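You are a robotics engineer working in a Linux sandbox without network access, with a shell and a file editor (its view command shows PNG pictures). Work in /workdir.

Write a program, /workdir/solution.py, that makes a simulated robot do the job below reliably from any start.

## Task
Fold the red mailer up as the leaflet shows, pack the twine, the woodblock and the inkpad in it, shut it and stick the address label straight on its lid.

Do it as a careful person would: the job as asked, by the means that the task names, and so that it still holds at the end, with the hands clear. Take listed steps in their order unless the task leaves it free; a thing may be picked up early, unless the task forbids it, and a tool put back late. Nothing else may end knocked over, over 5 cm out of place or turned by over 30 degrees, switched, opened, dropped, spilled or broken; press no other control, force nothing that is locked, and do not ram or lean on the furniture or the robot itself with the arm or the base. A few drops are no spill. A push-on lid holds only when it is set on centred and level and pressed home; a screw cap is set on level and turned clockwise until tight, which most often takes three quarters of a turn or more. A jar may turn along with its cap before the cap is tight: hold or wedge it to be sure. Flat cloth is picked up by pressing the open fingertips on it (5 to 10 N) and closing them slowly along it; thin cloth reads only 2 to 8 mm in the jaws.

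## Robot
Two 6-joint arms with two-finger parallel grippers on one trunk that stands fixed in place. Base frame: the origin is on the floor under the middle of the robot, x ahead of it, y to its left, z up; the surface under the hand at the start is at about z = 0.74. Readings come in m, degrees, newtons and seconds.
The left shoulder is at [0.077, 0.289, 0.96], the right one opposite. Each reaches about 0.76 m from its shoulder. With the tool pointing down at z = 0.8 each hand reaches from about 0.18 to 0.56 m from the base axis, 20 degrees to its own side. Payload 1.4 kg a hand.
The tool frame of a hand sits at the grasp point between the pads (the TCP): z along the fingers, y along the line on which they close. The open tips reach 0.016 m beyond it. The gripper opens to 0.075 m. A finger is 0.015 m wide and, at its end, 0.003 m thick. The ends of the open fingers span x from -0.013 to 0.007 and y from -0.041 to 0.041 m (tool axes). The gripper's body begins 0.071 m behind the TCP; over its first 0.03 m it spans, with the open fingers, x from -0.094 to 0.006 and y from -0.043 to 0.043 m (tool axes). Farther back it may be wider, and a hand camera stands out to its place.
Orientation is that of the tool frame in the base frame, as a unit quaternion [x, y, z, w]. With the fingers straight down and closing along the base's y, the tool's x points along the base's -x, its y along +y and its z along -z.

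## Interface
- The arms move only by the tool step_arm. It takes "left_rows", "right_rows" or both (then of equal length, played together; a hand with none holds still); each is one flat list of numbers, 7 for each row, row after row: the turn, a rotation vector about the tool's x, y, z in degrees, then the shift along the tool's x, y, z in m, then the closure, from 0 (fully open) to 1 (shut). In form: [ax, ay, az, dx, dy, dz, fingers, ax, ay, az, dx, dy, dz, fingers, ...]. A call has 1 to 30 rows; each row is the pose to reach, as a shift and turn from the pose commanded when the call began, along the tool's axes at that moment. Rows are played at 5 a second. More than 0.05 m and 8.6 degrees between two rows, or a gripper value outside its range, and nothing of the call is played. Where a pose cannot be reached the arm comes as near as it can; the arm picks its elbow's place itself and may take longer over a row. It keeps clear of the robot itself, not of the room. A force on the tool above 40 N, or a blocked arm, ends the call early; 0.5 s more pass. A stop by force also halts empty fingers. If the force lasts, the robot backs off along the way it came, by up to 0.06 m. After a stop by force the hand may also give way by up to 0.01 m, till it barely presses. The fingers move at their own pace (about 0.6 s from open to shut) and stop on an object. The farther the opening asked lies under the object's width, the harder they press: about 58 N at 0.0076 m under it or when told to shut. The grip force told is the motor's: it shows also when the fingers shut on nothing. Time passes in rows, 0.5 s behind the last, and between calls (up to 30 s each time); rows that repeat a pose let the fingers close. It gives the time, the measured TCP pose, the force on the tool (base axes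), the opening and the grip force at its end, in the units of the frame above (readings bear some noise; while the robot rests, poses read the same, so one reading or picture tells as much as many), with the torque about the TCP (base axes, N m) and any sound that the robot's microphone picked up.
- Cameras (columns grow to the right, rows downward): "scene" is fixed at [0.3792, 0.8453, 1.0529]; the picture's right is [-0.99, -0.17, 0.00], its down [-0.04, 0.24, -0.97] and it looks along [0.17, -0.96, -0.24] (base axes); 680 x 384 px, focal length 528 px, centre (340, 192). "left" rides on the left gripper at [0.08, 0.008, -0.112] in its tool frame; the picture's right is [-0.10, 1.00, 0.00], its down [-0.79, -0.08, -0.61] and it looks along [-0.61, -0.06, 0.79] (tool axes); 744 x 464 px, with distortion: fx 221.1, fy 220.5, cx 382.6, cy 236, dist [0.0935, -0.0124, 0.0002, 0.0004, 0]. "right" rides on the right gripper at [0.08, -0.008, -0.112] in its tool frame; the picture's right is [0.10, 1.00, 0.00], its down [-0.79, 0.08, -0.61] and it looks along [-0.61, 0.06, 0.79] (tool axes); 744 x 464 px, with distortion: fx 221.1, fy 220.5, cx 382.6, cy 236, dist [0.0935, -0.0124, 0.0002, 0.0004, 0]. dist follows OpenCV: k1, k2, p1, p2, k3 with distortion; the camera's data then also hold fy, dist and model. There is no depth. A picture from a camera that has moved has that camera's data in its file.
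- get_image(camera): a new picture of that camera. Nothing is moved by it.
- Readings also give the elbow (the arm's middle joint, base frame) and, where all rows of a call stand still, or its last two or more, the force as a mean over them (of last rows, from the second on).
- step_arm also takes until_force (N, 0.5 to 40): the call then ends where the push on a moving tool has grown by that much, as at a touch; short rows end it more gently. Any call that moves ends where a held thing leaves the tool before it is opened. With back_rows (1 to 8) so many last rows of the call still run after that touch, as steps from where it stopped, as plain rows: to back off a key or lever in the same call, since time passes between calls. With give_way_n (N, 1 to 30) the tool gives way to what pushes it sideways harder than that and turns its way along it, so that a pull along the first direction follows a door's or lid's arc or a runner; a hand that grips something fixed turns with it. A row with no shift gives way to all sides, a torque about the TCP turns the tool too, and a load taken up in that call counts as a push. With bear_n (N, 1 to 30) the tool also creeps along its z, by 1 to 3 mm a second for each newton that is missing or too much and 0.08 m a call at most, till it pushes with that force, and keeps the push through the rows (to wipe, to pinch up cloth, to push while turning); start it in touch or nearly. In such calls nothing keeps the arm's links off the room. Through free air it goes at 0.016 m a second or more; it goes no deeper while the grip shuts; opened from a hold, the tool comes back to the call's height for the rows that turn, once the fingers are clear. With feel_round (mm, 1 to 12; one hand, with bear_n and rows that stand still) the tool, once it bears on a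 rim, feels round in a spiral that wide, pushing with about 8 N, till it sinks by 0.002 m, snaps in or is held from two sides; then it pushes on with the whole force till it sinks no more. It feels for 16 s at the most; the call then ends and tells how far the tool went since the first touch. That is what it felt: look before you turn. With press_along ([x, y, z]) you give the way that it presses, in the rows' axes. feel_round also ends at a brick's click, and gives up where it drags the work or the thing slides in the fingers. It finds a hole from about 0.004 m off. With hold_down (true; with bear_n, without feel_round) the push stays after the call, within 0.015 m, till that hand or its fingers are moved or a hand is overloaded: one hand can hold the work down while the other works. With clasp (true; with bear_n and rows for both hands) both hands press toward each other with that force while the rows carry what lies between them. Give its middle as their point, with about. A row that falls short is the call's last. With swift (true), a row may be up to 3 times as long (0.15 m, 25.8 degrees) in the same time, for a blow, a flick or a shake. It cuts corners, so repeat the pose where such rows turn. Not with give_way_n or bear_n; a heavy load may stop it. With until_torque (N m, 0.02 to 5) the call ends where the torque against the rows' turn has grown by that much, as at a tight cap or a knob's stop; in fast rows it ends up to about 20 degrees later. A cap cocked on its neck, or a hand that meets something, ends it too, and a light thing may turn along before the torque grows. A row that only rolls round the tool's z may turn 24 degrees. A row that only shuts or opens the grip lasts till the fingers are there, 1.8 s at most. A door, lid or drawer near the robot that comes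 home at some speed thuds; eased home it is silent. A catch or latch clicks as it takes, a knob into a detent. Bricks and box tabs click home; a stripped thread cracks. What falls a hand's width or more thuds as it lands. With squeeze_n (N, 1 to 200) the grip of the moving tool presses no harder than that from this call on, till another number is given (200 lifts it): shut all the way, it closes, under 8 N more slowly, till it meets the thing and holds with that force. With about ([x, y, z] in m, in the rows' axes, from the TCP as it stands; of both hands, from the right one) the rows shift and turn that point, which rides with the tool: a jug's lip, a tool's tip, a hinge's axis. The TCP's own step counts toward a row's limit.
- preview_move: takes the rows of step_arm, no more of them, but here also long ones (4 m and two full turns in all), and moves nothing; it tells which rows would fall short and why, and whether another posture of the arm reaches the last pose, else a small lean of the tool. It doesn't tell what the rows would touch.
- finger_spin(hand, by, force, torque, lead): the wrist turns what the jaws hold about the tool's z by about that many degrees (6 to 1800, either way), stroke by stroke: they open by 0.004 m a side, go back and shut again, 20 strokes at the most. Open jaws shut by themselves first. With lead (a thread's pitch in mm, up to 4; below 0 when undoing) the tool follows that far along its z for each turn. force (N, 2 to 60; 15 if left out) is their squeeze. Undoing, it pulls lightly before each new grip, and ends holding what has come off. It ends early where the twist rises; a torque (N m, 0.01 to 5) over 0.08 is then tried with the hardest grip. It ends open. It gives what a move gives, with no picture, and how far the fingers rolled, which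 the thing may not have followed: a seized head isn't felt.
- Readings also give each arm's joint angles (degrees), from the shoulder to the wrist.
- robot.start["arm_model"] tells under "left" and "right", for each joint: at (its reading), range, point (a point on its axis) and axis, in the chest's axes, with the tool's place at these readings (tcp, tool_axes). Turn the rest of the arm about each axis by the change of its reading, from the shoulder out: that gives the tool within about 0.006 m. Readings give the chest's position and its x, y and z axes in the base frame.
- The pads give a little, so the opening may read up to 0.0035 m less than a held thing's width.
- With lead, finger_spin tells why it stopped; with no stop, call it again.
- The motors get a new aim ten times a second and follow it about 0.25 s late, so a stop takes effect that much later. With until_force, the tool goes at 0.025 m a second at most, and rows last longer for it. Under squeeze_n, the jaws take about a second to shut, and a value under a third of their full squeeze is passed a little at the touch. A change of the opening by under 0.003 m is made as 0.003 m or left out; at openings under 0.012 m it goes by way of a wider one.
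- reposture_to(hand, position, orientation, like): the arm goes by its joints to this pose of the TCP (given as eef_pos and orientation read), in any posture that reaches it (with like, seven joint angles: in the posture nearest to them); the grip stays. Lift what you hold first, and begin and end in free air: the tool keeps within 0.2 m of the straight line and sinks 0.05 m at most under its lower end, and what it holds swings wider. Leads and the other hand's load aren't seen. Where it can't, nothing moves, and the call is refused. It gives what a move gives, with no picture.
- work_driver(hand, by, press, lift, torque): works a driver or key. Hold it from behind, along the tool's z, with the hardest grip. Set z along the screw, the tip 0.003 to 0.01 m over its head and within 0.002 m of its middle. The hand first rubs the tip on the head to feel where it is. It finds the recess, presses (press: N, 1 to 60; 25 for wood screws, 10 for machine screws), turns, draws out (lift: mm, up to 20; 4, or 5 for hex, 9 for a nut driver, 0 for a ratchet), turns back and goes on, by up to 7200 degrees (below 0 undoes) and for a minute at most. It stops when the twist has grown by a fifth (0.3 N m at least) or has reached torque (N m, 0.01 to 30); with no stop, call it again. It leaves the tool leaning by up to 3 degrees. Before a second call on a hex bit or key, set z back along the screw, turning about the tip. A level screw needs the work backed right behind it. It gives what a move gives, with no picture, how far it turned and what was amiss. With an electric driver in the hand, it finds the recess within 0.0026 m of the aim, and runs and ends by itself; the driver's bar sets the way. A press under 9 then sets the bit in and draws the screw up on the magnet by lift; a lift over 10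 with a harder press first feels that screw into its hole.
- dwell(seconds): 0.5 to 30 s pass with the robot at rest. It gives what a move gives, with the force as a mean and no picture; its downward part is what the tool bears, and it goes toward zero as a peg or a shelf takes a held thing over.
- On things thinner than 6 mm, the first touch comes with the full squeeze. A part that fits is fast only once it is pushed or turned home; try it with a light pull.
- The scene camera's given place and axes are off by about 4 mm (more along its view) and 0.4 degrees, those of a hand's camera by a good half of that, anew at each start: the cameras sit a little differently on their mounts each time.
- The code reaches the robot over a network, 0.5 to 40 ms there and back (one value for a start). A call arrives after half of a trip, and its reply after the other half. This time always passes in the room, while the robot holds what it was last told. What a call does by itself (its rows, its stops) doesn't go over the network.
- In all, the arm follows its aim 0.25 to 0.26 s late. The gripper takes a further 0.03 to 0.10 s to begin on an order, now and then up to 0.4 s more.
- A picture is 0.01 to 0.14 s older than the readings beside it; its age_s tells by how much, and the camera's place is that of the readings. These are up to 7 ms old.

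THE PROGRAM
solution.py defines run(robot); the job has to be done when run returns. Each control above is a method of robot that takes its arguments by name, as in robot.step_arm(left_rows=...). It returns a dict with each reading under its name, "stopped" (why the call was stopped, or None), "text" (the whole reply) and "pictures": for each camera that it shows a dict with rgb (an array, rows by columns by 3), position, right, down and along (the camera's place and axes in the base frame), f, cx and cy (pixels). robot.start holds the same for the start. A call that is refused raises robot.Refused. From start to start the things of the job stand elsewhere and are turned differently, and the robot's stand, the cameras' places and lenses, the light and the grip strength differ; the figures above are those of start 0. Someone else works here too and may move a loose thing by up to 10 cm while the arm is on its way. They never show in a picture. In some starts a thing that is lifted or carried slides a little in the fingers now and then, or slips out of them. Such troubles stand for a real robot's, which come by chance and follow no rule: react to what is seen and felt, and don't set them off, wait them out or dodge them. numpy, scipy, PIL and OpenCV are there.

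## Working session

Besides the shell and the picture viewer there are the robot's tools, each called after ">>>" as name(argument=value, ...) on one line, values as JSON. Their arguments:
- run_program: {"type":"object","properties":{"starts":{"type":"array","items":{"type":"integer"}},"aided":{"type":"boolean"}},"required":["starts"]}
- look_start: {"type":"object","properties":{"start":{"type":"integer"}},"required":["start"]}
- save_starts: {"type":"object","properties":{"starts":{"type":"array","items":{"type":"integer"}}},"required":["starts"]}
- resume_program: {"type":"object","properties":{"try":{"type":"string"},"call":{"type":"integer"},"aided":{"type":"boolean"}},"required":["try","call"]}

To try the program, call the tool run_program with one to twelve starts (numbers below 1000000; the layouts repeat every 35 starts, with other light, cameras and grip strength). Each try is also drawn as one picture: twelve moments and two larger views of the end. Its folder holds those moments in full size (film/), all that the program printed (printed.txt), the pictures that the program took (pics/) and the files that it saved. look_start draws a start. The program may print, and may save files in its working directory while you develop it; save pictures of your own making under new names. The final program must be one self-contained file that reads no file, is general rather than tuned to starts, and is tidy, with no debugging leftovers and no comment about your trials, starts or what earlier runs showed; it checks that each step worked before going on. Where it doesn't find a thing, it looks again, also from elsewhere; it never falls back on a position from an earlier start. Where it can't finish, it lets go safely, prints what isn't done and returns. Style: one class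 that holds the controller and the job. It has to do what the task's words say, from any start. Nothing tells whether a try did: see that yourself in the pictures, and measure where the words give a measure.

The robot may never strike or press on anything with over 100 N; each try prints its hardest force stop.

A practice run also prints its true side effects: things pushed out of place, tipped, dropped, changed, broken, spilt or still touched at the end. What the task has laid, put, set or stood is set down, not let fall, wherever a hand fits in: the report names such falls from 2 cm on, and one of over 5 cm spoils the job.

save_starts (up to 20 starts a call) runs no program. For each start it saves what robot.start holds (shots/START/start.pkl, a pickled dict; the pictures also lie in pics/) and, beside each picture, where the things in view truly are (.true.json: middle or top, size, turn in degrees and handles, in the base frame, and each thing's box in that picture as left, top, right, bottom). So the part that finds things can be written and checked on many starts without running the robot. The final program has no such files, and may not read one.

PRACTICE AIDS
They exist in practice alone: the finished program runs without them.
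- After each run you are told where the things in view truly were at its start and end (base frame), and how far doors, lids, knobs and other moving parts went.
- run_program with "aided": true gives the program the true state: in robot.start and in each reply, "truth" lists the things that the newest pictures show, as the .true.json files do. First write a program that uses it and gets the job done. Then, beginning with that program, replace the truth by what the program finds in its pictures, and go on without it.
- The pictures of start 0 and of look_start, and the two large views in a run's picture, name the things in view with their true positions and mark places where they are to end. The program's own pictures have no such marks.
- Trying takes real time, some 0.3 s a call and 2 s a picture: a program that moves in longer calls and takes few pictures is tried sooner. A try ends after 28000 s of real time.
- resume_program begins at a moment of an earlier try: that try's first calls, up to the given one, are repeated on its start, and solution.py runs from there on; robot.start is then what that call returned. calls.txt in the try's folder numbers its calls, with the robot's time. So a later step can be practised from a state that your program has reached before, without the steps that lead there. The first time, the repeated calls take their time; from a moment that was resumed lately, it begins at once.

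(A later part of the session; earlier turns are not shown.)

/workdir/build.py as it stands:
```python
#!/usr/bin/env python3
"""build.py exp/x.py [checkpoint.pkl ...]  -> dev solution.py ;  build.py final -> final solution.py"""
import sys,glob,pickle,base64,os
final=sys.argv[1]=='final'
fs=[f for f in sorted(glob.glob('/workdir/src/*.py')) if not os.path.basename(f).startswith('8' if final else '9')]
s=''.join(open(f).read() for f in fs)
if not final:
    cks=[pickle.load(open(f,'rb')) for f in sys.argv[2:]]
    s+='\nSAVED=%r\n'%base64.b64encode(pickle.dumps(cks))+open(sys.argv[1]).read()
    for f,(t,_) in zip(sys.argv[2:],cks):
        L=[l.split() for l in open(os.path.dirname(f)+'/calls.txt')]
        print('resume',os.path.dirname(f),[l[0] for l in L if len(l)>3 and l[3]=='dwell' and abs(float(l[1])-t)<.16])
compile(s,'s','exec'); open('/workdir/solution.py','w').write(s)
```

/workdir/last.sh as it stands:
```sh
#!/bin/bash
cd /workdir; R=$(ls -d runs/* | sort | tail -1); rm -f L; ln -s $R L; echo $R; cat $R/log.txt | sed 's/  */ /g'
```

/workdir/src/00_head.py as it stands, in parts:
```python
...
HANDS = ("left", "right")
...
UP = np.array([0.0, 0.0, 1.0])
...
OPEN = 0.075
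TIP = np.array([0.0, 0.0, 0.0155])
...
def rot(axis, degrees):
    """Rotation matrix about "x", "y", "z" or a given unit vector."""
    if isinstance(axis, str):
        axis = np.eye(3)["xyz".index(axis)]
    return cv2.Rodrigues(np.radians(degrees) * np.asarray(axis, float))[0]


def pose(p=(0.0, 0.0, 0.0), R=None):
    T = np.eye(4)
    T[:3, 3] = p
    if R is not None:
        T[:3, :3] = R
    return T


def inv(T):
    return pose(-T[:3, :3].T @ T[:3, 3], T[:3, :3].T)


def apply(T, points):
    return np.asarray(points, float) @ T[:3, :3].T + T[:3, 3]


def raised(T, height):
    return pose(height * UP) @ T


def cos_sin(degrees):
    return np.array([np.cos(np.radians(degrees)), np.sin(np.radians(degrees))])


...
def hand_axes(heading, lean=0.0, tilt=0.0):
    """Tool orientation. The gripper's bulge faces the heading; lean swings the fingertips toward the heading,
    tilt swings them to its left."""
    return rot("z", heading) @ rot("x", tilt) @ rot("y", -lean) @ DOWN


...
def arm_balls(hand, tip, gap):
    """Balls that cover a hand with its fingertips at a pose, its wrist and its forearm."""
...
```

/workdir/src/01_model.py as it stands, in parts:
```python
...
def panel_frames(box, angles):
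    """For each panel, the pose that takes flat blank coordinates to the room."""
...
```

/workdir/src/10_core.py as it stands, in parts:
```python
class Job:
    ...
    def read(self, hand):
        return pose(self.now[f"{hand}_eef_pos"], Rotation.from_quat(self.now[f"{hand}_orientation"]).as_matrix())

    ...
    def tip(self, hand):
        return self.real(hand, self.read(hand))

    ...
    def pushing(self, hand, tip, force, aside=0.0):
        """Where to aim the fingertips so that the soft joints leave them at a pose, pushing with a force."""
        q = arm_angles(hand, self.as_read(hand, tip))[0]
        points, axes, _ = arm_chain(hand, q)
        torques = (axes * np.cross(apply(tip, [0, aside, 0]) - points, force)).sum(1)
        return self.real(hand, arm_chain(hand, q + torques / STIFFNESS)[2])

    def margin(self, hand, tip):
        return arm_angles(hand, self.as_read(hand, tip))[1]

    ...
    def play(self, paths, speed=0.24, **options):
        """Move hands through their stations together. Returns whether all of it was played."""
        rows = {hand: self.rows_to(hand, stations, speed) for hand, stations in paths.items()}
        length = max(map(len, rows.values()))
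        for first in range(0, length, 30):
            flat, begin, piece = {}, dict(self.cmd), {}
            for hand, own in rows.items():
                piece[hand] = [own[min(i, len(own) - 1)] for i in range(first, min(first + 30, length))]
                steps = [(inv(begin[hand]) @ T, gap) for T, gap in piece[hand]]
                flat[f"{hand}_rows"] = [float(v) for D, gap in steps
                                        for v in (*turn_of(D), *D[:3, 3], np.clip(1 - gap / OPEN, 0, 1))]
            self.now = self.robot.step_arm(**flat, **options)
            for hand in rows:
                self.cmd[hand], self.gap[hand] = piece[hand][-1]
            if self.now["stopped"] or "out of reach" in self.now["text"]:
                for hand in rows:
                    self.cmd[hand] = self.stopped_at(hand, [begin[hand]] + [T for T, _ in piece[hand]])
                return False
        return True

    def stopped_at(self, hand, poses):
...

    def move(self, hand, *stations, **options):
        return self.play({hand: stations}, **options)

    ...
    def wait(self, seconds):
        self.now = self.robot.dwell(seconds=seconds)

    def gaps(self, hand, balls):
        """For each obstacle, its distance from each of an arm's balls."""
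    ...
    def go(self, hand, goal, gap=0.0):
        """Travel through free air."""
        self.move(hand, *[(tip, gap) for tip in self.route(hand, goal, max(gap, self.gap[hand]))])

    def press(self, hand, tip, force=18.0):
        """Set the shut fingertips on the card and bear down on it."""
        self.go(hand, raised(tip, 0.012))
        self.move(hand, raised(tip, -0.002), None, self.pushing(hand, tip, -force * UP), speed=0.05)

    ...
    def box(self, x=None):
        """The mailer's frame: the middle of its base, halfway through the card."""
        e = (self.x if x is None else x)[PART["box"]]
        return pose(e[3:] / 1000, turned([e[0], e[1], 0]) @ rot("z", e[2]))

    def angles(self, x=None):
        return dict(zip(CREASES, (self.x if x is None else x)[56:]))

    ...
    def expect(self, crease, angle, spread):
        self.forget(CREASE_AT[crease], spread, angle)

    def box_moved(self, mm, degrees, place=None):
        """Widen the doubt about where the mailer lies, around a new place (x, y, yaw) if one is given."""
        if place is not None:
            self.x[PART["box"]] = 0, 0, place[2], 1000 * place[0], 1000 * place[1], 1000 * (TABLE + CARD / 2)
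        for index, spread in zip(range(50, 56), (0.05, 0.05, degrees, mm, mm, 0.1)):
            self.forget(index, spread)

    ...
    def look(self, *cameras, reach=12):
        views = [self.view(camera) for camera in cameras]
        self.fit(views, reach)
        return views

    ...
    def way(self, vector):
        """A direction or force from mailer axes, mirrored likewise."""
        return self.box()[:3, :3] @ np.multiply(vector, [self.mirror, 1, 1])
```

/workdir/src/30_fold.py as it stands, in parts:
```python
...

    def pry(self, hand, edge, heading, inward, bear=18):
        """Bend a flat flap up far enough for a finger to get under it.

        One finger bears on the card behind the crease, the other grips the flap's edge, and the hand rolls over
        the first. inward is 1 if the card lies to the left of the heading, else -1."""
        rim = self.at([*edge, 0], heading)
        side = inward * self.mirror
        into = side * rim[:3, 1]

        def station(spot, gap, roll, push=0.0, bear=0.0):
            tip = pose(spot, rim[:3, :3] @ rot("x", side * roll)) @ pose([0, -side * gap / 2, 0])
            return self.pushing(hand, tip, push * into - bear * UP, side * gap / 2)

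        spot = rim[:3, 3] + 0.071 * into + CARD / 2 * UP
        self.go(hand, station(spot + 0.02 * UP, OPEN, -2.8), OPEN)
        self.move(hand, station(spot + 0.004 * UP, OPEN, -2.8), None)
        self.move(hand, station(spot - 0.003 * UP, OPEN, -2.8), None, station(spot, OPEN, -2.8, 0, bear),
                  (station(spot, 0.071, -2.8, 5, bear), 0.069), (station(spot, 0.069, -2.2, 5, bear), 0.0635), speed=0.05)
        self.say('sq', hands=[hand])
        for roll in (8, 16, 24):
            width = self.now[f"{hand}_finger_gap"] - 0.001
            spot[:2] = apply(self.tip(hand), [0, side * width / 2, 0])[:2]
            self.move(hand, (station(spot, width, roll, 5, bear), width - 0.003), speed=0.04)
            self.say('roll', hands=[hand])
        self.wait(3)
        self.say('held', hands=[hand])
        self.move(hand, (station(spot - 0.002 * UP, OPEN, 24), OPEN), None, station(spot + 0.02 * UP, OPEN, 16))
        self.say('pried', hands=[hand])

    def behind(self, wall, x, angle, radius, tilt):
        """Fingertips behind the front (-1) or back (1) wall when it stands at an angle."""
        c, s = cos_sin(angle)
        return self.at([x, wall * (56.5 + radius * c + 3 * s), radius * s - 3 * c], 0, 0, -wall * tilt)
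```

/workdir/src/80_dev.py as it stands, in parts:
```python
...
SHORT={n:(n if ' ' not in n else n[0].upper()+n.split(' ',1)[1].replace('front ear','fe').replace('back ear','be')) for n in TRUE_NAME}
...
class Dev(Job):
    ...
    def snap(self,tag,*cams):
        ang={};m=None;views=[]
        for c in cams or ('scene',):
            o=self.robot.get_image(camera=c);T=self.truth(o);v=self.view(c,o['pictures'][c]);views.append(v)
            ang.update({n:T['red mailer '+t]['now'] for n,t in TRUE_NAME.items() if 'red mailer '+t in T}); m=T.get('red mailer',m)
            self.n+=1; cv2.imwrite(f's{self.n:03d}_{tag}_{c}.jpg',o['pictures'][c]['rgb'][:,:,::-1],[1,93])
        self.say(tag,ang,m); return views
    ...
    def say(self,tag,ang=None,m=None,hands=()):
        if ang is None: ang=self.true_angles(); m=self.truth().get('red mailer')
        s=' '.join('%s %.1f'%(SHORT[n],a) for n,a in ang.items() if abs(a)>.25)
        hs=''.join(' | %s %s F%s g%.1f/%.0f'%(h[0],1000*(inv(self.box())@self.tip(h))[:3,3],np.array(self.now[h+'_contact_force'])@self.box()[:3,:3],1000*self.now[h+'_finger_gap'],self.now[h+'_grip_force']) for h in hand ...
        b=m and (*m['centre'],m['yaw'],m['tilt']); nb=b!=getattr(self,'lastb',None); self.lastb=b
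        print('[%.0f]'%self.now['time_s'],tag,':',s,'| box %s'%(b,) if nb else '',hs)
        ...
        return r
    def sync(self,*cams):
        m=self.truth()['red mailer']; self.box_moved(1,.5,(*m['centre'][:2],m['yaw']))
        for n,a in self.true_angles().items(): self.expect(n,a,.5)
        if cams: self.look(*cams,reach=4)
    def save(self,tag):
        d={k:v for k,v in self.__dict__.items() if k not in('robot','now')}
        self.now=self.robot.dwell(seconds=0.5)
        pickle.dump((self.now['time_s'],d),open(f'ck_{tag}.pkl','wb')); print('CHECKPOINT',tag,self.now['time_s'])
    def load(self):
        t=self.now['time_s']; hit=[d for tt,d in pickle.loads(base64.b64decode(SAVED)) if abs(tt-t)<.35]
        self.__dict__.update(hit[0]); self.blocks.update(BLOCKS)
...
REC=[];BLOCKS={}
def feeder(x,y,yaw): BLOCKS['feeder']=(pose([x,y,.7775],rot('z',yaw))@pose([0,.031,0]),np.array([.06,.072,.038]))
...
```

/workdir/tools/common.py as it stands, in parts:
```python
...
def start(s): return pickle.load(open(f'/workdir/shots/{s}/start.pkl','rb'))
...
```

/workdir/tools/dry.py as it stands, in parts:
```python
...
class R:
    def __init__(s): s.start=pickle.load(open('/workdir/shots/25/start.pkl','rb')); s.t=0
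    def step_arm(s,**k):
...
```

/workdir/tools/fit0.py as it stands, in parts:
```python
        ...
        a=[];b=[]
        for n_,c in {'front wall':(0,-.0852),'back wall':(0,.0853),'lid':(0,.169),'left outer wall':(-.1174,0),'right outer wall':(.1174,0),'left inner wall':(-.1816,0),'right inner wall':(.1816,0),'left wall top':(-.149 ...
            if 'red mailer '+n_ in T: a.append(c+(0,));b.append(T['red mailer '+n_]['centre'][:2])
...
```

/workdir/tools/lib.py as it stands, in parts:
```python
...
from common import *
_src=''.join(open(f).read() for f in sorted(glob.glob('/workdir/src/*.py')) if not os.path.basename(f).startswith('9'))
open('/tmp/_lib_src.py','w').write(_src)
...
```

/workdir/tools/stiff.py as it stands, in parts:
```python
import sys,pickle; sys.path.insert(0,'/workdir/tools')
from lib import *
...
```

View /workdir/view/a.jpg

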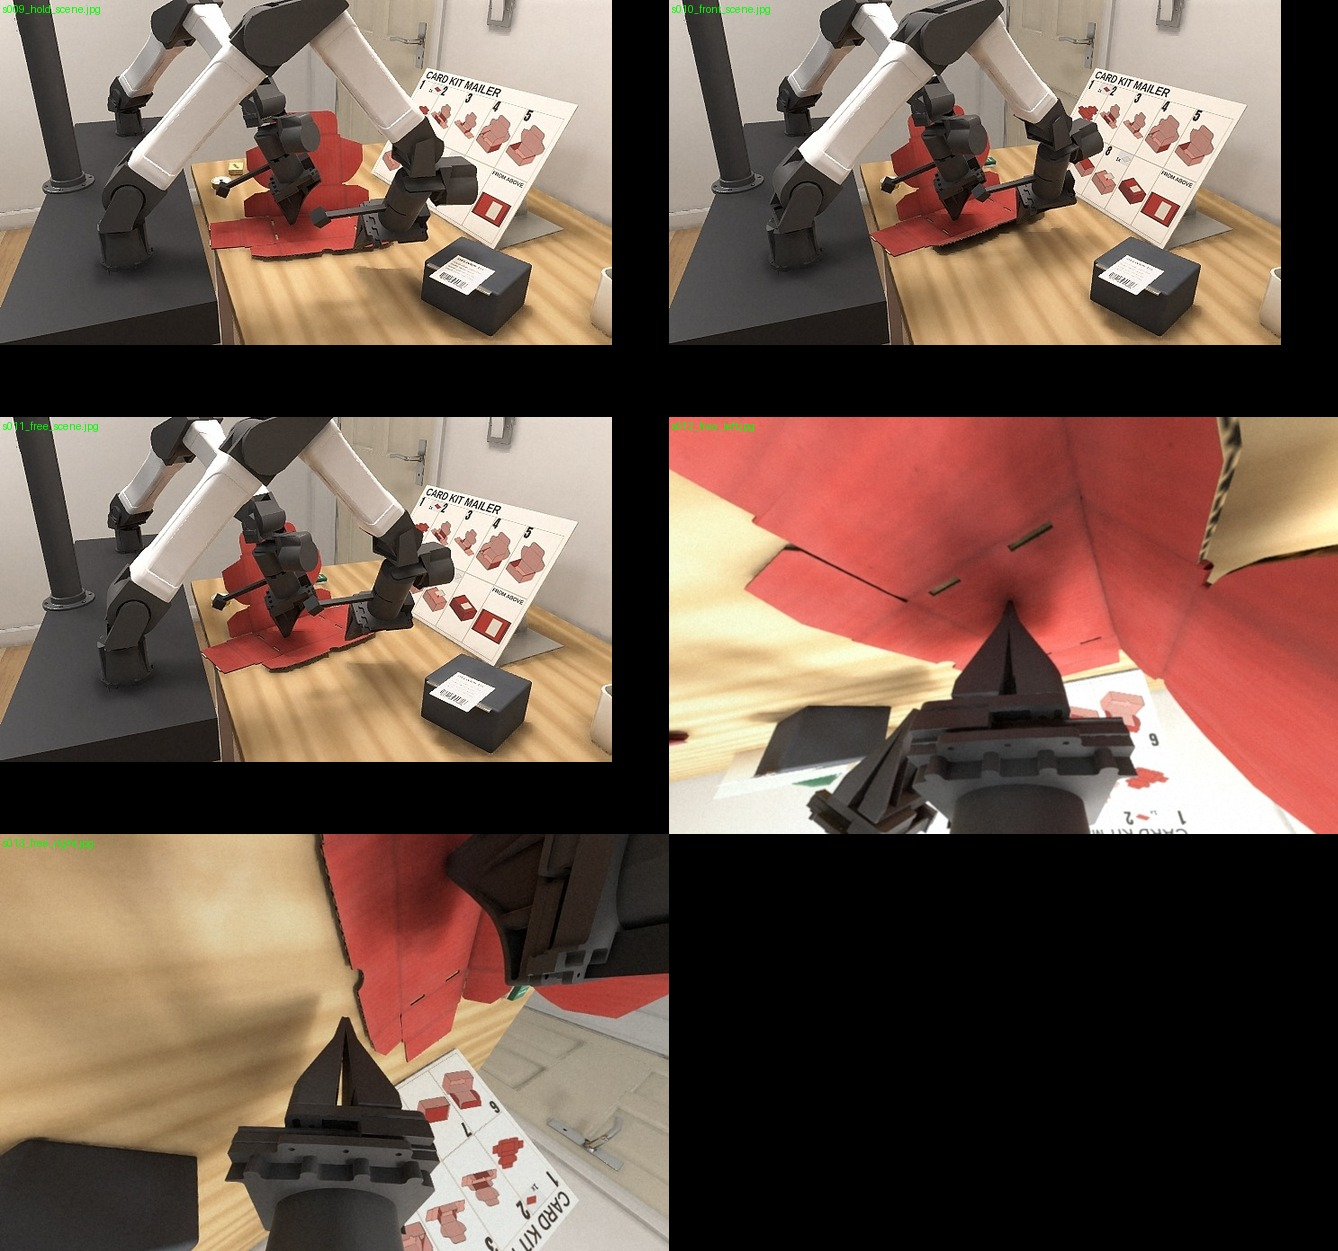

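```bash
cd /workdir && python3 - <<'E'
s=open('src/30_fold.py').read()
a=s.index("        self.move(hand, station(spot - 0.003"); b=s.index("    def behind")
s=s[:a]+'''        self.move(hand, station(spot - 0.003 * UP, OPEN, -2.8), None, station(spot, OPEN, -2.8, 0, bear),
                  (station(spot, 0.071, -2.8, push, bear), 0.069), speed=0.05)
        self.move(hand, (station(spot, 0.069, -2.2, push, bear), 0), None, None, squeeze_n=squeeze)
        self.say('sq', hands=[hand])
        for roll in rolls:
            width = self.now[f"{hand}_finger_gap"] - 0.001
            spot[:2] = apply(self.tip(hand), [0, side * width / 2, 0])[:2]
            self.move(hand, station(spot, width, roll, push, bear), speed=0.04)
            self.say('roll', hands=[hand])
        self.wait(3)
        self.say('held', hands=[hand])
        self.move(hand, (station(spot - 0.002 * UP, OPEN, roll), OPEN), None, station(spot + 0.02 * UP, OPEN, 16),
                  squeeze_n=200)
        self.say('pried', hands=[hand])

'''+s[b:]
s=s.replace("bear=18):","bear=18, squeeze=12, push=3, rolls=(8, 16, 24, 32)):")
open('src/30_fold.py','w').write(s)
s=open('src/80_dev.py').read()
s=s.replace("""        s=' '.join('%s %.1f'%(SHORT[n],a) for n,a in ang.items() if abs(a)>.25)
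""","""        s=' '.join('%s %.1f'%(SHORT[n],a) for n,a in ang.items() if abs(a-SHOWN.get(n,0))>.7); SHOWN.update({n:a for n,a in ang.items() if abs(a-SHOWN.get(n,0))>.7})
""").replace("REC=[];","SHOWN={};REC=[];")
s=s.replace("    def sync(","""    def est(self): print('   est',self.x[52:55],' '.join('%s %.0f'%(SHORT[n],a) for n,a in self.angles().items() if abs(a)>1.5))
    def sync(""")
open('src/80_dev.py','w').write(s)
E
cat > exp/e11.py <<'E'
TAIL=1
feeder(.517,-.427,-65)
def experiment(j):
    at=j.at; j.mirror=1; L,F='left','right'
    j.pry(F,(35,-114),0,1)
    j.pry(L,(0,275),0,-1)
    j.box_moved(4,2); j.expect('front',12,8); j.expect('tuck',12,8); j.look(L,F); j.est()
    j.save('pried')
E
python3 build.py exp/e11.py runs/019_start18/ck_cal.pkl && python3 tools/dry.py
```

```text
resume runs/019_start18 ['37']
REACH left [array([ 35.,  88.,  14.,  92., 112.,  36.])] self.move(hand, station(spot, width, roll, push, bear), speed=0.04)
   CLOSE[66] l {'arm': -3} ['pry:627']
REACH left [array([ 35.,  87.,  14.,  97., 115.,  34.]), array([ 29.,  66.,  49.,  73., 103.,  26.])] self.move(hand, (station(spot - 0.002 * UP, OPEN, roll), OPEN), None, 
   est [  -4.9  410.1 -103.8] front 12 tuck 12
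dry ok 67.9
```

>>> resume_program(try="runs/019_start18", call=37, aided=true)

```text
start 18: the program ran to its end; ended at 80 s after 23 calls; force stops 0; side effects: none; picture: runs/027_start18/film.png
truly, at the start (base frame, m): red mailer middle [0.412, -0.105, 0.741], turned -5.0 degrees; twine middle [0.256, 0.166, 0.749], turned -22.0 degrees; red mailer inside top [0.412, -0.101, 0.743], turned -5.0 degrees; woodblock middle [0.309, 0.249, 0.749], turned 77.0 degrees; inkpad middle [0.532, 0.226, 0.749], turned -88.0 degrees; address label middle [0.517, -0.427, 0.815], turned -65.0 degrees; red mailer left lid wing middle [0.328, 0.073, 0.741], turned to 0.0 degrees (shut 90.0, open 0.0); red mailer left front ear middle [0.296, -0.18, 0.741], turned to -0.0 degrees (shut 90.0, open 0.0); red mailer front wall middle [0.405, -0.19, 0.741], turned to 0.0 degrees (shut 90.0, open 0.0); red mailer lid middle [0.425, 0.064, 0.741], turned to -0.0 degrees (shut 90.0, open 0.0); red mailer left back ear middle [0.309, -0.012, 0.741], turned to 0.0 degrees (shut 90.0, open 0.0); red mailer left outer wall middle [0.295, -0.095, 0.741], turned to -0.0 degrees (shut 90.0, open 0.0); red mailer tuck flap middle [0.432, 0.144, 0.741], turned to -0.0 degrees (shut 90.0, open 0.0); red mailer left wall top middle [0.262, -0.093, 0.741], turned to 0.0 degrees (shut 90.0, open 0.0); red mailer left inner wall middle [0.231, -0.09, 0.741], turned to 0.0 degrees (shut 90.0, open 0.0); red mailer back wall middle [0.419, -0.019, 0.741], turned to -0.0 degrees (shut 90.0, open 0.0)
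truly, at the end (base frame, m): red mailer middle [0.411, -0.101, 0.742], turned -5.0 degrees; twine middle [0.256, 0.166, 0.749], turned -22.0 degrees; red mailer inside top [0.412, -0.097, 0.743], turned -5.0 degrees; woodblock middle [0.309, 0.249, 0.749], turned 77.0 degrees; address label middle [0.517, -0.427, 0.815], turned -65.0 degrees; red mailer tuck flap middle [0.433, 0.148, 0.743], turned to 2.6 degrees (shut 90.0, open 0.0); red mailer front wall middle [0.404, -0.186, 0.742], turned to 0.2 degrees (shut 90.0, open 0.0); red mailer right front ear middle [0.513, -0.194, 0.742], turned to 0.0 degrees (shut 90.0, open 0.0); red mailer lid middle [0.426, 0.068, 0.742], turned to 0.0 degrees (shut 90.0, open 0.0); red mailer right outer wall middle [0.528, -0.111, 0.742], turned to 0.0 degrees (shut 90.0, open 0.0); red mailer left lid wing middle [0.329, 0.078, 0.742], turned to 0.3 degrees (shut 90.0, open 0.0); red mailer right lid wing middle [0.524, 0.06, 0.742], turned to 0.3 degrees (shut 90.0, open 0.0); red mailer right wall top middle [0.561, -0.114, 0.742], turned to -0.0 degrees (shut 90.0, open 0.0); red mailer left front ear middle [0.295, -0.175, 0.742], turned to 0.0 degrees (shut 90.0, open 0.0); red mailer back wall middle [0.419, -0.016, 0.742], turned to -0.0 degrees (shut 90.0, open 0.0); red mailer right inner wall middle [0.592, -0.117, 0.742], turned to -0.0 degrees (shut 90.0, open 0.0)
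truly, parts that move: red mailer left lid wing turns from 90 (shut) to 0 (open) degrees: 0 at the start, 0 to 0.3 on the way, 0.3 at the end; red mailer left front ear turns from 90 (shut) to 0 (open) degrees: -0 at the start, -0 to -0 on the way, 0 at the end; red mailer front wall turns from 90 (shut) to 0 (open) degrees: 0 at the start, 0 to 0.2 on the way, 0.2 at the end; red mailer lid turns from 90 (shut) to 0 (open) degrees: -0 at the start, -0 to -0 on the way, 0 at the end; red mailer left back ear turns from 90 (shut) to 0 (open) degrees: 0 at the start, 0 to 0 on the way, 0 at the end; red mailer left outer wall turns from 90 (shut) to 0 (open) degrees: -0 at the start, -0 to -0 on the way, 0 at the end; red mailer tuck flap turns from 90 (shut) to 0 (open) degrees: -0 at the start, -0 to 12.3 on the way, 2.6 at the end; red mailer left wall top turns from 90 (shut) to 0 (open) degrees: 0 at the start, 0 to 0 on the way, -0 at the end
```

```bash
cd /workdir && ./last.sh
```

```text
runs/027_start18
[51] sq : | box (0.412, -0.105, 0.741, -5.0, 0) | r [ 33.4 -79.7 -1.6] F[-0.9 -3.7 16.2] g67.5/8
[52] roll : | r [ 33.7 -74.3 2.9] F[ 3.2 0.5 15.8] g50.3/0
[54] roll : | box (0.412, -0.106, 0.741, -5.0, 0) | r [ 34.3 -64.7 3.6] F[ 1.1 -1.2 15.3] g26.9/0
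[55] roll : | box (0.412, -0.109, 0.741, -5.0, 0) | r [ 35.1 -54.3 -0.2] F[-1.9 -0.7 13.2] g0.0/42
[56] roll : | r [ 34.4 -51.6 -1. ] F[-2.9 -2.6 15.7] g0.0/42
[60] held : | r [ 34.5 -51.5 -1. ] F[ 0. -1.3 16.6] g0.0/42
[61] pried : | box (0.411, -0.11, 0.742, -6.0, 0) | r [ 35.2 -90.9 29.6] F[ 5.2 3.6 -1.3] g74.9/0
[69] sq : | box (0.411, -0.108, 0.742, -6.0, 0) | l [ -1.6 239.5 -1.9] F[-0.6 4.8 17.9] g64.0/10
[70] roll : tuck 12.3 | l [ -1.5 238.7 3.4] F[-1.2 4.8 17.6] g63.6/7
[71] roll : tuck 2.6 | box (0.411, -0.108, 0.742, -5.0, 0) | l [ -1.2 233.4 6.3] F[ 3.3 -0.7 16.4] g46.8/0
[72] roll : | box (0.412, -0.106, 0.742, -5.0, 0) | l [ -1.2 225.5 6.3] F[-3.8 0.8 10.4] g30.8/0
[74] roll : | box (0.412, -0.102, 0.742, -5.0, 0) | l [ 0.1 215.3 0.6] F[ 1.3 -1.5 9.9] g0.0/0
[77] held : | l [ 0.2 215.4 0.3] F[ 0.4 0. 11.8] g0.0/0
[79] pried : | box (0.411, -0.101, 0.742, -5.0, 0) | l [ -0.9 249.7 32.3] F[ 3.6 -2.6 -1. ] g74.9/0
 est [ -5.2 410. -101.6] front 2 tuck 8
CHECKPOINT pried 79.9
real 50
```

```bash
cd /workdir && python3 - <<'E'
import pickle,numpy as np
np.set_printoptions(precision=1,suppress=True,linewidth=200)
R=pickle.load(open('runs/026_start18/rec.pkl','rb'))
for r in R[-12:]:
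    if r[0]=='left': print(r[1],r[2]-r[3],r[4])
s=open('src/30_fold.py').read()
a=s.index("        self.move(hand, station(spot - 0.003"); b=s.index("    def behind")
s=s[:a]+'''        self.move(hand, station(spot - 0.003 * UP, OPEN, -4), None, station(spot, OPEN, -4, 0, bear),
                  (station(spot, 0.071, -4, push, bear), 0.069), (station(spot, 0.069, -3.5, push, bear), 0.0635), speed=0.05)
        self.say('sq', hands=[hand])
        for roll in rolls:
            width = self.now[f"{hand}_finger_gap"] - 0.001
            spot[:2] = apply(self.tip(hand), [0, side * width / 2, 0])[:2]
            self.move(hand, (station(spot, width, roll, push, bear), width - 0.004), speed=0.04)
            self.say('roll', hands=[hand])
        self.wait(3)
        self.say('held', hands=[hand])
        self.move(hand, (station(spot - 0.002 * UP, OPEN, roll), OPEN), None, station(spot + 0.02 * UP, OPEN, 16))
        self.say('pried', hands=[hand])

'''+s[b:]
s=s.replace("bear=18, squeeze=12, push=3, rolls=(8, 16, 24, 32)):","bear=18, push=9, rolls=(7, 14, 21)):")
s=s.replace('''    def behind(self, wall, x, angle, radius, tilt):
        """Fingertips behind the front (-1) or back (1) wall when it stands at an angle."""
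        c, s = cos_sin(angle)
        return self.at([x, wall * (56.5 + radius * c + 3 * s), radius * s - 3 * c], 0, 0, -wall * tilt)''','''    def behind(self, wall, x, angle, radius, tilt, off=3):
        """Fingertips behind the front (-1) or back (1) wall when it stands at an angle."""
        c, s = cos_sin(angle)
        return self.at([x, wall * (56.5 + radius * c + off * s), radius * s - off * c], 0, 0, -wall * tilt)''')
open('src/30_fold.py','w').write(s)
E
cat > exp/e12.py <<'E'
TAIL=1
feeder(.517,-.427,-65)
def experiment(j):
    at=j.at; j.mirror=1; L,F='left','right'
    j.go(F,at([30,-100,60],0,0,15),OPEN)
    j.press(L,at([20,135,2],0,0,-30),22)
    j.pry(F,(30,-114),0,1)
    low=pose([0,.008,0])
    j.go(F,at([30,-135,25],0,0,45)@low,.016)
    j.box_moved(3,1); j.expect('front',12,5); j.look(L,F); j.est()
    j.move(F,at([30,-124,3.5],0,0,45)@low,None); j.move(F,at([30,-104,3.5],0,0,45)@low,speed=.05); j.say('under',hands=[F])
    j.move(F,*[j.behind(-1,30,a,45,45,o)@low for a,o in((25,5),(45,0),(62,0))],speed=.08); j.say('up',hands=[F])
    j.move(F,j.behind(-1,30,45,50,45)@low,j.behind(-1,30,28,70,45)@low,speed=.1); j.say('free')
    j.move(L,raised(j.tip(L),.02))
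    j.expect('front',27,5); j.box_moved(3,1); j.look(L,F); j.est()
    j.go(L,at([0,245,60],0,0,0),OPEN)
    j.press(F,at([0,-25,2],0,0,38),22)
    j.pry(L,(0,275),0,-1)
    low=pose([0,-.008,0])
    j.go(L,at([0,296,25],0,0,-48)@low,.016)
    j.box_moved(3,1); j.expect('tuck',12,5); j.look(L,F); j.est()
    j.save('pried')
    j.move(L,at([0,285,3.5],0,0,-48)@low,None); j.move(L,at([0,263,3.5],0,0,-48)@low,speed=.05); j.say('under',hands=[L])
    j.move(L,j.behind(1,0,10,201,48)@low,j.behind(1,0,22,199,48)@low,speed=.1)
    j.move(L,(j.behind(1,0,23,199,48),0),None,None); j.say('grip',hands=[L])
    r=np.linalg.norm(1000*apply(inv(j.box()),j.tip(L)[:3,3])-[0,56.5,0])
    j.move(L,*[j.pushing(L,j.behind(1,0,a,r,t)@pose(R=rot('y',-max(a-45,0)/3.5)),j.way([0,*(4*cos_sin(a))])) for a,t in ((45,40),(65,28),(85,18),(100,10))],speed=.1)
    j.wait(2); j.say('up')
    j.move(L,j.tip(L),(None,.04),None,j.behind(1,0,70,r,30),j.behind(1,0,45,r+40,45),speed=.12); j.say('free')
    j.expect('back',48,6); j.expect('tuck',0,5); j.expect('lid',1,3); j.box_moved(3,2); j.look(L,F); j.est()
    j.move(L,(j.behind(1,0,25,220,45),0),at([0,110,12],0,0,-45),at([0,80,15],0,0,-45),speed=.1)
    j.move(L,*[j.behind(1,0,a,r,t) for a,r,t in ((85,45,40),(110,48,30),(125,48,15),(145,48,15))],speed=.1); j.say('a',hands=[L])
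    j.move(L,j.pushing(L,j.behind(1,0,146,48,15),j.way([0,-11,-15])),speed=.05); j.wait(4); j.say('held',hands=[L])
    j.move(L,j.behind(1,0,110,50,25),j.behind(1,0,60,70,35),speed=.1); j.say('free')
    j.move(F,raised(j.tip(F),.02))
    j.expect('back',80,5); j.expect('lid',0,3); j.expect('front',25,4); j.box_moved(4,2); j.look(L,F); j.est()
    j.go(F,at([-22,-125,12],0,0,42))
    j.press(L,at([-45,12,2],0,25,0),22)
    j.box_moved(2,1); j.look(L,F); j.est()
    j.save('back')
    j.move(F,at([-22,-100,12],0,0,42),*[j.behind(-1,-22,a,r,t,o) for a,r,t,o in ((45,44,42,6),(70,45,42,3),(95,47,36,3),(115,48,32,3),(135,48,32,3))],speed=.08); j.say('a135',hands=[F])
    j.move(F,j.pushing(F,j.behind(-1,-22,145,48,32),j.way([0,11,-15])),speed=.05); j.wait(4); j.say('held',hands=[F])
    j.move(F,j.behind(-1,-22,110,50,32),j.behind(-1,-22,65,55,32),speed=.1); j.say('free')
    j.move(L,raised(j.tip(L),.02))
    j.expect('front',82,4); j.box_moved(4,2); j.look(L,F); j.est(); j.snap('free','scene')
    j.save('front')
E
python3 build.py exp/e12.py runs/019_start18/ck_cal.pkl && time python3 tools/dry.py
```

```text
True [ 0.   0.6  2.1  1.4 -1.4 -0.3] [-0.7, -0.1, 23.2]
False [ 0.   0.7  1.9  1.6 -1.5 -0.3] [-1.7, 0.1, 22.2]
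False [ 0.   0.6  2.1  1.4 -1.6 -0.3] [-2.1, -0.9, 22.4]
False [-0.1  1.   2.1  1.4 -2.2 -0. ] [-0.1, 1.5, 4.1]
False [ 0.   1.1  2.2 -3.1 -3.1  0.8] [-3.2, 4.6, 8.4]
False [-0.   1.1  2.3 -3.1 -3.1  0.6] [-1.6, 4.6, 10.1]
resume runs/019_start18 ['37']
   CLOSE[52] l {'lid': -3, 'table': 0} ['press:479']
   est [  -4.9  410.1 -103.8] front 12
   est [  -4.9  410.1 -103.8] front 27
   CLOSE[75] r {'front': -14, 'table': -1} ['press:479']
REACH left [array([ 35.,  86.,  17.,  84., 101.,  35.])] self.move(hand, (station(spot, width, roll, push, bear), width - 0.004
   est [  -4.9  410.1 -103.8] front 27 tuck 12
   est [  -4.9  410.1 -103.8] front 27 back 48
   CLOSE[101] l {'back': -1, 'lid': -18, 'tuck': -16, 'left wing': -6, 'right wing': -15} ['experiment:749']
   CLOSE[104] l {'lid': -28, 'tuck': -29, 'left wing': -12, 'right wing': -16} ['experiment:750']
   CLOSE[107] l {'lid': -11, 'tuck': -11, 'right wing': -10} ['experiment:752']
   est [  -4.9  410.1 -103.8] front 25 back 80
   CLOSE[116] l {'lid': -1, 'left wing': -3} ['press:479']
   est [  -4.9  410.1 -103.8] front 25 back 80
   est [  -4.9  410.1 -103.8] front 82 back 80
dry ok 124.39999999999999
real	0m5.423s
user	0m5.348s
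sys	0m0.173s
```

```bash
cd /workdir && python3 - <<'E'
s=open('src/10_core.py').read()
a=s.index('''            if self.now["stopped"] or'''); b=s.index("    def move(")
s=s[:a]+'''            if self.now["stopped"] or "out of reach" in self.now["text"]:
                self.cmd = {hand: self.read(hand) for hand in HANDS}
                return False
        return True

'''+s[b:]
open('src/10_core.py','w').write(s)
E
sed -i 's/at(\[0,-25,2\],0,0,38),22/at([-10,-46,2],0,0,40),22/; s/j.pry(L,(0,275)/j.pry(L,(-35,275)/; s/(62,0))\]/(56,0))]/; s/(25,5),(45,0)/(25,5),(42,0)/' exp/e12.py; python3 build.py exp/e12.py runs/019_start18/ck_cal.pkl && python3 tools/dry.py | grep -v est; grep -rh "commanded pose\|out of reach\|left the\|slid" runs/*/printed.txt runs/*/log.txt | sed 's/[0-9.]\+/N/g' | sort | uniq -c | sort -rn | cut -c1-330 | head -8
```

```text
resume runs/019_start18 ['37']
   CLOSE[52] l {'lid': -3, 'table': 0} ['press:471']
   CLOSE[75] r {'front': -14, 'table': -2} ['press:471']
   CLOSE[101] l {'back': -1, 'lid': -18, 'tuck': -16, 'left wing': -6, 'right wing': -15} ['experiment:741']
   CLOSE[105] l {'lid': -28, 'tuck': -29, 'left wing': -12, 'right wing': -16} ['experiment:742']
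   CLOSE[108] l {'lid': -11, 'tuck': -11, 'right wing': -10} ['experiment:744']
   CLOSE[109] r {'front': -7} ['experiment:745']
   CLOSE[110] r {'front': -4} ['go:466']
   CLOSE[116] l {'lid': -1, 'left wing': -3} ['press:471']
dry ok 124.39999999999999
      9    !![N] left hand out of reach, approached as far as the arm can: row N (row N: the arm would meet the robot's body; short by N m and N degrees)
      6    !![N] left hand out of reach, approached as far as the arm can: row N (row N: the arm would meet the robot's body; short by N m and N degrees) / stops so far: N, the hardest at N N
      4    !![N] stopped in row N (right hand): the force on the tool passed its limit at N N (the readings are from after the stop); the commanded pose is now the measured one
      1 stopped in row N (right hand): the force on the tool changed by as much as was asked; the commanded pose now lies on the row's line, as far along as the tool got
      1 right hand out of reach, approached as far as the arm can: row N (row N: joint N at its end (N is at the shoulder); short by N m and N degrees)
      1 [N] slid :  | box (N, N, N, -N, N)  | r [-N N  N] F[-N  N   N] gN dq[-N -N -N -N  N  N]
      1 [N] slid :  | box (N, N, N, -N, N)  | r [-N  N   N] F[-N  N  N ] gN
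      1 GO right [ N -N  N  ] dt N ['stopped', 'text', 'time_s', 'left_eef_pos', 'left_orientation', 'left_contact_force', 'left_moment', 'left_finger_gap', 'left_grip_force', 'left_joint angles', 'left_elbow', 'right_eef_pos', 'right_orientation', 'right_contact_force', 'right_moment', 'right_finger_gap', 'right_grip_force', 'r
```

>>> resume_program(try="runs/019_start18", call=37, aided=true)

```text
start 18: the program ran to its end; ended at 151 s after 68 calls; force stops 0; side effects: none; picture: runs/028_start18/film.png
truly, at the start (base frame, m): red mailer middle [0.412, -0.105, 0.741], turned -5.0 degrees; twine middle [0.256, 0.166, 0.749], turned -22.0 degrees; red mailer inside top [0.412, -0.101, 0.743], turned -5.0 degrees; woodblock middle [0.309, 0.249, 0.749], turned 77.0 degrees; inkpad middle [0.532, 0.226, 0.749], turned -88.0 degrees; address label middle [0.517, -0.427, 0.815], turned -65.0 degrees; red mailer left lid wing middle [0.328, 0.073, 0.741], turned to 0.0 degrees (shut 90.0, open 0.0); red mailer left front ear middle [0.296, -0.18, 0.741], turned to -0.0 degrees (shut 90.0, open 0.0); red mailer front wall middle [0.405, -0.19, 0.741], turned to 0.0 degrees (shut 90.0, open 0.0); red mailer lid middle [0.425, 0.064, 0.741], turned to -0.0 degrees (shut 90.0, open 0.0); red mailer left back ear middle [0.309, -0.012, 0.741], turned to 0.0 degrees (shut 90.0, open 0.0); red mailer left outer wall middle [0.295, -0.095, 0.741], turned to -0.0 degrees (shut 90.0, open 0.0); red mailer tuck flap middle [0.432, 0.144, 0.741], turned to -0.0 degrees (shut 90.0, open 0.0); red mailer left wall top middle [0.262, -0.093, 0.741], turned to 0.0 degrees (shut 90.0, open 0.0); red mailer left inner wall middle [0.231, -0.09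, 0.741], turned to 0.0 degrees (shut 90.0, open 0.0); red mailer back wall middle [0.419, -0.019, 0.741], turned to -0.0 degrees (shut 90.0, open 0.0)
truly, at the end (base frame, m): red mailer middle [0.407, -0.098, 0.741], turned 0.0 degrees; twine middle [0.256, 0.166, 0.749], turned -22.0 degrees; red mailer inside top [0.407, -0.094, 0.743], turned 0.0 degrees; woodblock middle [0.309, 0.249, 0.749], turned 77.0 degrees; inkpad middle [0.532, 0.226, 0.749], turned -88.0 degrees; address label middle [0.517, -0.427, 0.815], turned -65.0 degrees; red mailer front wall middle [0.407, -0.183, 0.746], turned to 9.5 degrees (shut 90.0, open 0.0); red mailer back wall middle [0.407, -0.035, 0.77], turned to 77.5 degrees (shut 90.0, open 0.0); red mailer left outer wall middle [0.29, -0.098, 0.742], turned to 0.5 degrees (shut 90.0, open 0.0); red mailer left back ear middle [0.297, -0.034, 0.768], turned to -3.6 degrees (shut 90.0, open 0.0); red mailer left front ear middle [0.297, -0.182, 0.746], turned to -0.0 degrees (shut 90.0, open 0.0); red mailer left wall top middle [0.257, -0.098, 0.742], turned to -0.0 degrees (shut 90.0, open 0.0); red mailer left lid wing middle [0.309, -0.019, 0.853], turned to 0.1 degrees (shut 90.0, open 0.0); red mailer lid middle [0.407, -0.019, 0.852], turned to 2.0 degrees (shut 90.0, open 0.0); red mailer left inner wall middle [0.225, -0.098, 0.742], turned to -0.0 degrees (shut 90.0, open 0.0); red mailer right front ear middle [0.517, -0.182, 0.746], turned to 0.0 degrees (shut 90.0, open 0.0)
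truly, parts that move: red mailer left lid wing turns from 90 (shut) to 0 (open) degrees: 0 at the start, 0 to 0.1 on the way, 0.1 at the end; red mailer left front ear turns from 90 (shut) to 0 (open) degrees: -0 at the start, -0 to -0 on the way, -0 at the end; red mailer front wall turns from 90 (shut) to 0 (open) degrees: 0 at the start, 0 to 24.8 on the way, 9.5 at the end; red mailer lid turns from 90 (shut) to 0 (open) degrees: -0 at the start, -0 to 12.1 on the way, 2 at the end; red mailer left back ear turns from 90 (shut) to 0 (open) degrees: 0 at the start, -16.4 to 0.1 on the way, -3.6 at the end; red mailer left outer wall turns from 90 (shut) to 0 (open) degrees: -0 at the start, -0 to 0.5 on the way, 0.5 at the end; red mailer tuck flap turns from 90 (shut) to 0 (open) degrees: -0 at the start, -20.6 to 26.9 on the way, -2 at the end; red mailer left wall top turns from 90 (shut) to 0 (open) degrees: 0 at the start, 0 to 0 on the way, -0 at the end
```

```bash
cd /workdir && ./last.sh
```

```text
runs/028_start18
[58] sq : | box (0.412, -0.105, 0.742, -5.0, 0) | r [ 28.1 -79.3 -1.4] F[ 1.5 -8.2 19.2] g64.4/1
[59] roll : front 10.7 | box (0.412, -0.105, 0.741, -5.0, 0) | r [ 28.2 -78.4 3.6] F[-0.3 -8.6 16.9] g62.0/14
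[60] roll : front 18.2 | r [ 28.4 -78.4 7.4] F[ -1.1 -10. 16.1] g59.3/12
[61] roll : front 24.8 | r [ 28.6 -78.6 10.3] F[ 1.3 -8.5 16.1] g55.8/8
[64] held : | r [ 28.6 -78.6 10.3] F[ 0.6 -8.5 16.3] g55.8/7
[66] pried : front 8.5 | box (0.412, -0.105, 0.742, -5.0, 0) | r [ 28.1 -86. 28.9] F[ 5.2 1.8 -1.8] g74.9/0
 est [ -5. 409.6 -103.7] front 2
[71] under : | r [ 29.5 -100.2 7.2] F[ 2.9 -1.7 -1.1] g16.0/1
[72] up : front 13.3 back 5.3 lid 6.2 | box (0.412, -0.103, 0.759, -5.0, 11) | r [ 30.5 -80.4 39.7] F[ 3. -2.5 -2.6] g16.4/1
[74] free : front 10.6 back -0.2 lid 0.2 | box (0.412, -0.105, 0.742, -5.0, 0) 
 est [ -4.8 411.1 -102.2] front 15
[84] sq : | box (0.411, -0.104, 0.741, -4.0, 0) | l [-35.9 239.3 -2. ] F[-0.3 6.6 17.2] g64.0/3
[85] roll : tuck 12.2 | l [-35.9 238.9 3.7] F[-0.6 8.7 14.5] g60.8/14
[86] roll : tuck 20.6 | l [-35.5 238.7 7.3] F[-0.3 7.9 14.8] g57.3/8
[87] roll : tuck 26.9 | l [-35.5 239. 9.9] F[-1.2 9.2 14.7] g53.4/6
[91] held : | l [-35.5 238.9 10. ] F[-0.2 8.6 15.8] g53.4/5
[92] pried : tuck 9.7 | l [-36.8 247.7 31.8] F[ 5. -2.6 -1.4] g74.9/0
 est [ -4.8 409.5 -104.8] front 14
CHECKPOINT pried 96.1
[98] under : tuck 11.0 | l [ -0.5 261.6 7.5] F[ 3.6 2.6 -1.8] g16.0/0
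[101] grip : back 9.3 lid 12.1 tuck 21.3 | box (0.411, -0.104, 0.742, -4.0, 0) | l [ -0.4 242.8 73.2] F[-3.4 -0.1 1.6] g2.0/56
[107] up : back 96.1 lid 6.2 tuck -20.6 | box (0.408, -0.102, 0.742, -1.0, 0) 
[110] free : back 46.7 lid 2.9 tuck -1.7 | box (0.408, -0.102, 0.741, -1.0, 0) 
 est [ -2.2 407.2 -102.9] front 14 back 44 tuck 2
[116] a : back 128.2 | box (0.408, -0.102, 0.742, -1.0, 0) | l [-1.4 33.9 28.8] F[-3.3 6.4 0.8] g0.0/41
[122] held : back 142.3 lid 0.1 Lbe -16.4 Rbe -16.4 | box (0.407, -0.102, 0.741, -1.0, 0) | l [-2.6 25.6 21.7] F[ 4.2 7.5 10.6] g0.0/41
[124] free : back 79.9 lid 1.9 Rbe -3.6 
 est [ -1.6 407.9 -103.3] front 25 back 81 tuck 2
 est [ -1.6 407.3 -103.1] front 25 back 81
CHECKPOINT back 138.8
[142] a135 : front 9.5 back 77.6 Lbe -3.6 | box (0.407, -0.099, 0.741, 0.0, 0) | r [-21. -24.7 36.1] F[-1.7 -1.3 1.5] g0.0/43
[147] held : | r [-22.5 -13.7 24.6] F[-0.6 -0.2 1. ] g0.0/43
[149] free : 
 est [ 0.2 408.5 -95.5] front 79 back 81
[149] free : | box (0.407, -0.098, 0.741, 0.0, 0) 
CHECKPOINT front 150.6
real 215
```

```bash
cd /workdir && cat > tools/opt.py <<'E'
"""offline helpers: from tools.opt import *"""
import glob,sys,pickle,numpy as np,os
src=''.join(open(f).read() for f in sorted(glob.glob('/workdir/src/*.py')) if os.path.basename(f)[0] not in '89')
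exec(src,globals()); np.set_printoptions(precision=1,suppress=True,linewidth=200)
class _R: start=pickle.load(open('/workdir/shots/25/start.pkl','rb'))
class Off(Job):
    def read(s,h): return s.cmd[h]
    def real(s,h,T): return T@pose(TIP)
    def as_read(s,h,T): return T@pose(-TIP)
    def put(s,h,T,g=0): s.cmd[h]=T@pose(-TIP); s.gap[h]=g
    def near(s,h,T,g=0,skip=(),n=3):
        B=arm_balls(h,T,g); big=B[:,3]>.0115
        G={k:1000*(v[big] if k in skip or k=='table' else v).min() for k,v in s.gaps(h,B).items()}
        G['reach']=s.margin(h,T)*1.5
        return sorted(((round(float(v),1),k) for k,v in G.items()))[:n]
j=Off(_R())
def search(f,x0,sd,n=300,seed=0):
    rng=np.random.default_rng(seed); x=np.array(x0,float); b=f(x)
    for i in range(n):
        y=x+rng.normal(size=len(x))*sd*(1-.85*i/n)*(rng.random(len(x))<.6); v=f(y)
        if v>b: x,b=y,v
    return x,b
E
cat > /tmp/ear.py <<'E'
import sys; sys.path.insert(0,'/workdir/tools')
from opt import *
j.box_moved(1,1,(.40,.03,-90)); j.expect('back',80,1); j.expect('front',90,1)
j.put('left',j.at([-50,-56.5,28],0,35,0),.003)
def st(name,a,o,r=32):
    j.expect(name,max(a,0),1)
    s=1 if 'back' in name else -1
    F=panel_frames(j.box(),{**j.angles(),name:a})[name]
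    p=apply(F,np.array([85+r,s*(110.4-max(r-27.5,0)*.565),-11])/1000)
    return pose(p,j.box()[:3,:3]@hand_axes(*o))@pose([0,0,.02])
for name in ('right back ear','right front ear'):
  for h0 in (120,180,220):
    def ev(x): return [j.near('right',st(name,a,x[:3]+t*(x[3:]-x[:3]),r),0,(name,),1)[0] for a,t,r in((-12,0,42),(20,0,42),(50,.15,38),(85,.5,32),(120,.8,30),(155,1,30))]
    x,b=search(lambda x:min(v for v,_ in ev(x))-.03*np.abs(x[3:]-x[:3]).sum(),[h0,30,0,h0,20,0],14,200)
    print(name,x,ev(x))
  j.expect(name,90,1)
E
time python3 /tmp/ear.py
```

```text
Traceback (most recent call last):
  File "/tmp/ear.py", line 2, in <module>
    from opt import *
  File "/workdir/tools/opt.py", line 16, in <module>
    j=Off(_R())
  File "<string>", line 341, in __init__
  File "/workdir/tools/opt.py", line 7, in read
    def read(s,h): return s.cmd[h]
                          ^^^^^
AttributeError: 'Off' object has no attribute 'cmd'

real	0m0.799s
user	0m0.773s
sys	0m0.095s
```

```bash
cd /workdir && sed -i 's/def read(s,h): return s.cmd\[h\]/def read(s,h): return s.cmd[h] if hasattr(s,"cmd") else Job.read(s,h)/' tools/opt.py && time python3 /tmp/ear.py
```

```text
right back ear [113.9  42.9  34.9  88.1  43.3  22.8] [(7.0, 'right back ear'), (9.2, 'right back ear'), (10.9, 'right wing'), (6.2, 'right wing'), (9.0, 'right wing'), (4.1, 'back')]
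right back ear [149.4  62.8 -11.8 152.7  62.7  -3.5] [(-2.2, 'right wing'), (2.6, 'table'), (6.9, 'right back ear'), (12.6, 'table'), (10.7, 'right inner'), (4.9, 'back')]
right back ear [209.3  46.8 -31.8 215.9  43.5 -48.6] [(6.6, 'right back ear'), (7.0, 'reach'), (10.3, 'reach'), (13.7, 'reach'), (16.0, 'right wing'), (9.1, 'right wing')]
right front ear [119.1  49.6  27.4 118.3  18.5  29.5] [(13.4, 'trunk'), (16.3, 'right front ear'), (15.6, 'right front ear'), (13.9, 'right front ear'), (13.0, 'right front ear'), (12.0, 'right front ear')]
right front ear [149.2  44.7  26.9 149.2  39.   31.5] [(10.2, 'right front ear'), (11.2, 'right front ear'), (15.6, 'right front ear'), (14.4, 'right wing'), (10.1, 'right wing'), (9.9, 'front')]
right front ear [219.6  28.1   0.4 217.   28.8   0. ] [(7.0, 'right front ear'), (7.7, 'right front ear'), (10.1, 'right front ear'), (11.0, 'tuck'), (5.1, 'tuck'), (4.2, 'front')]
real	0m12.102s
user	0m12.105s
sys	0m0.042s
```

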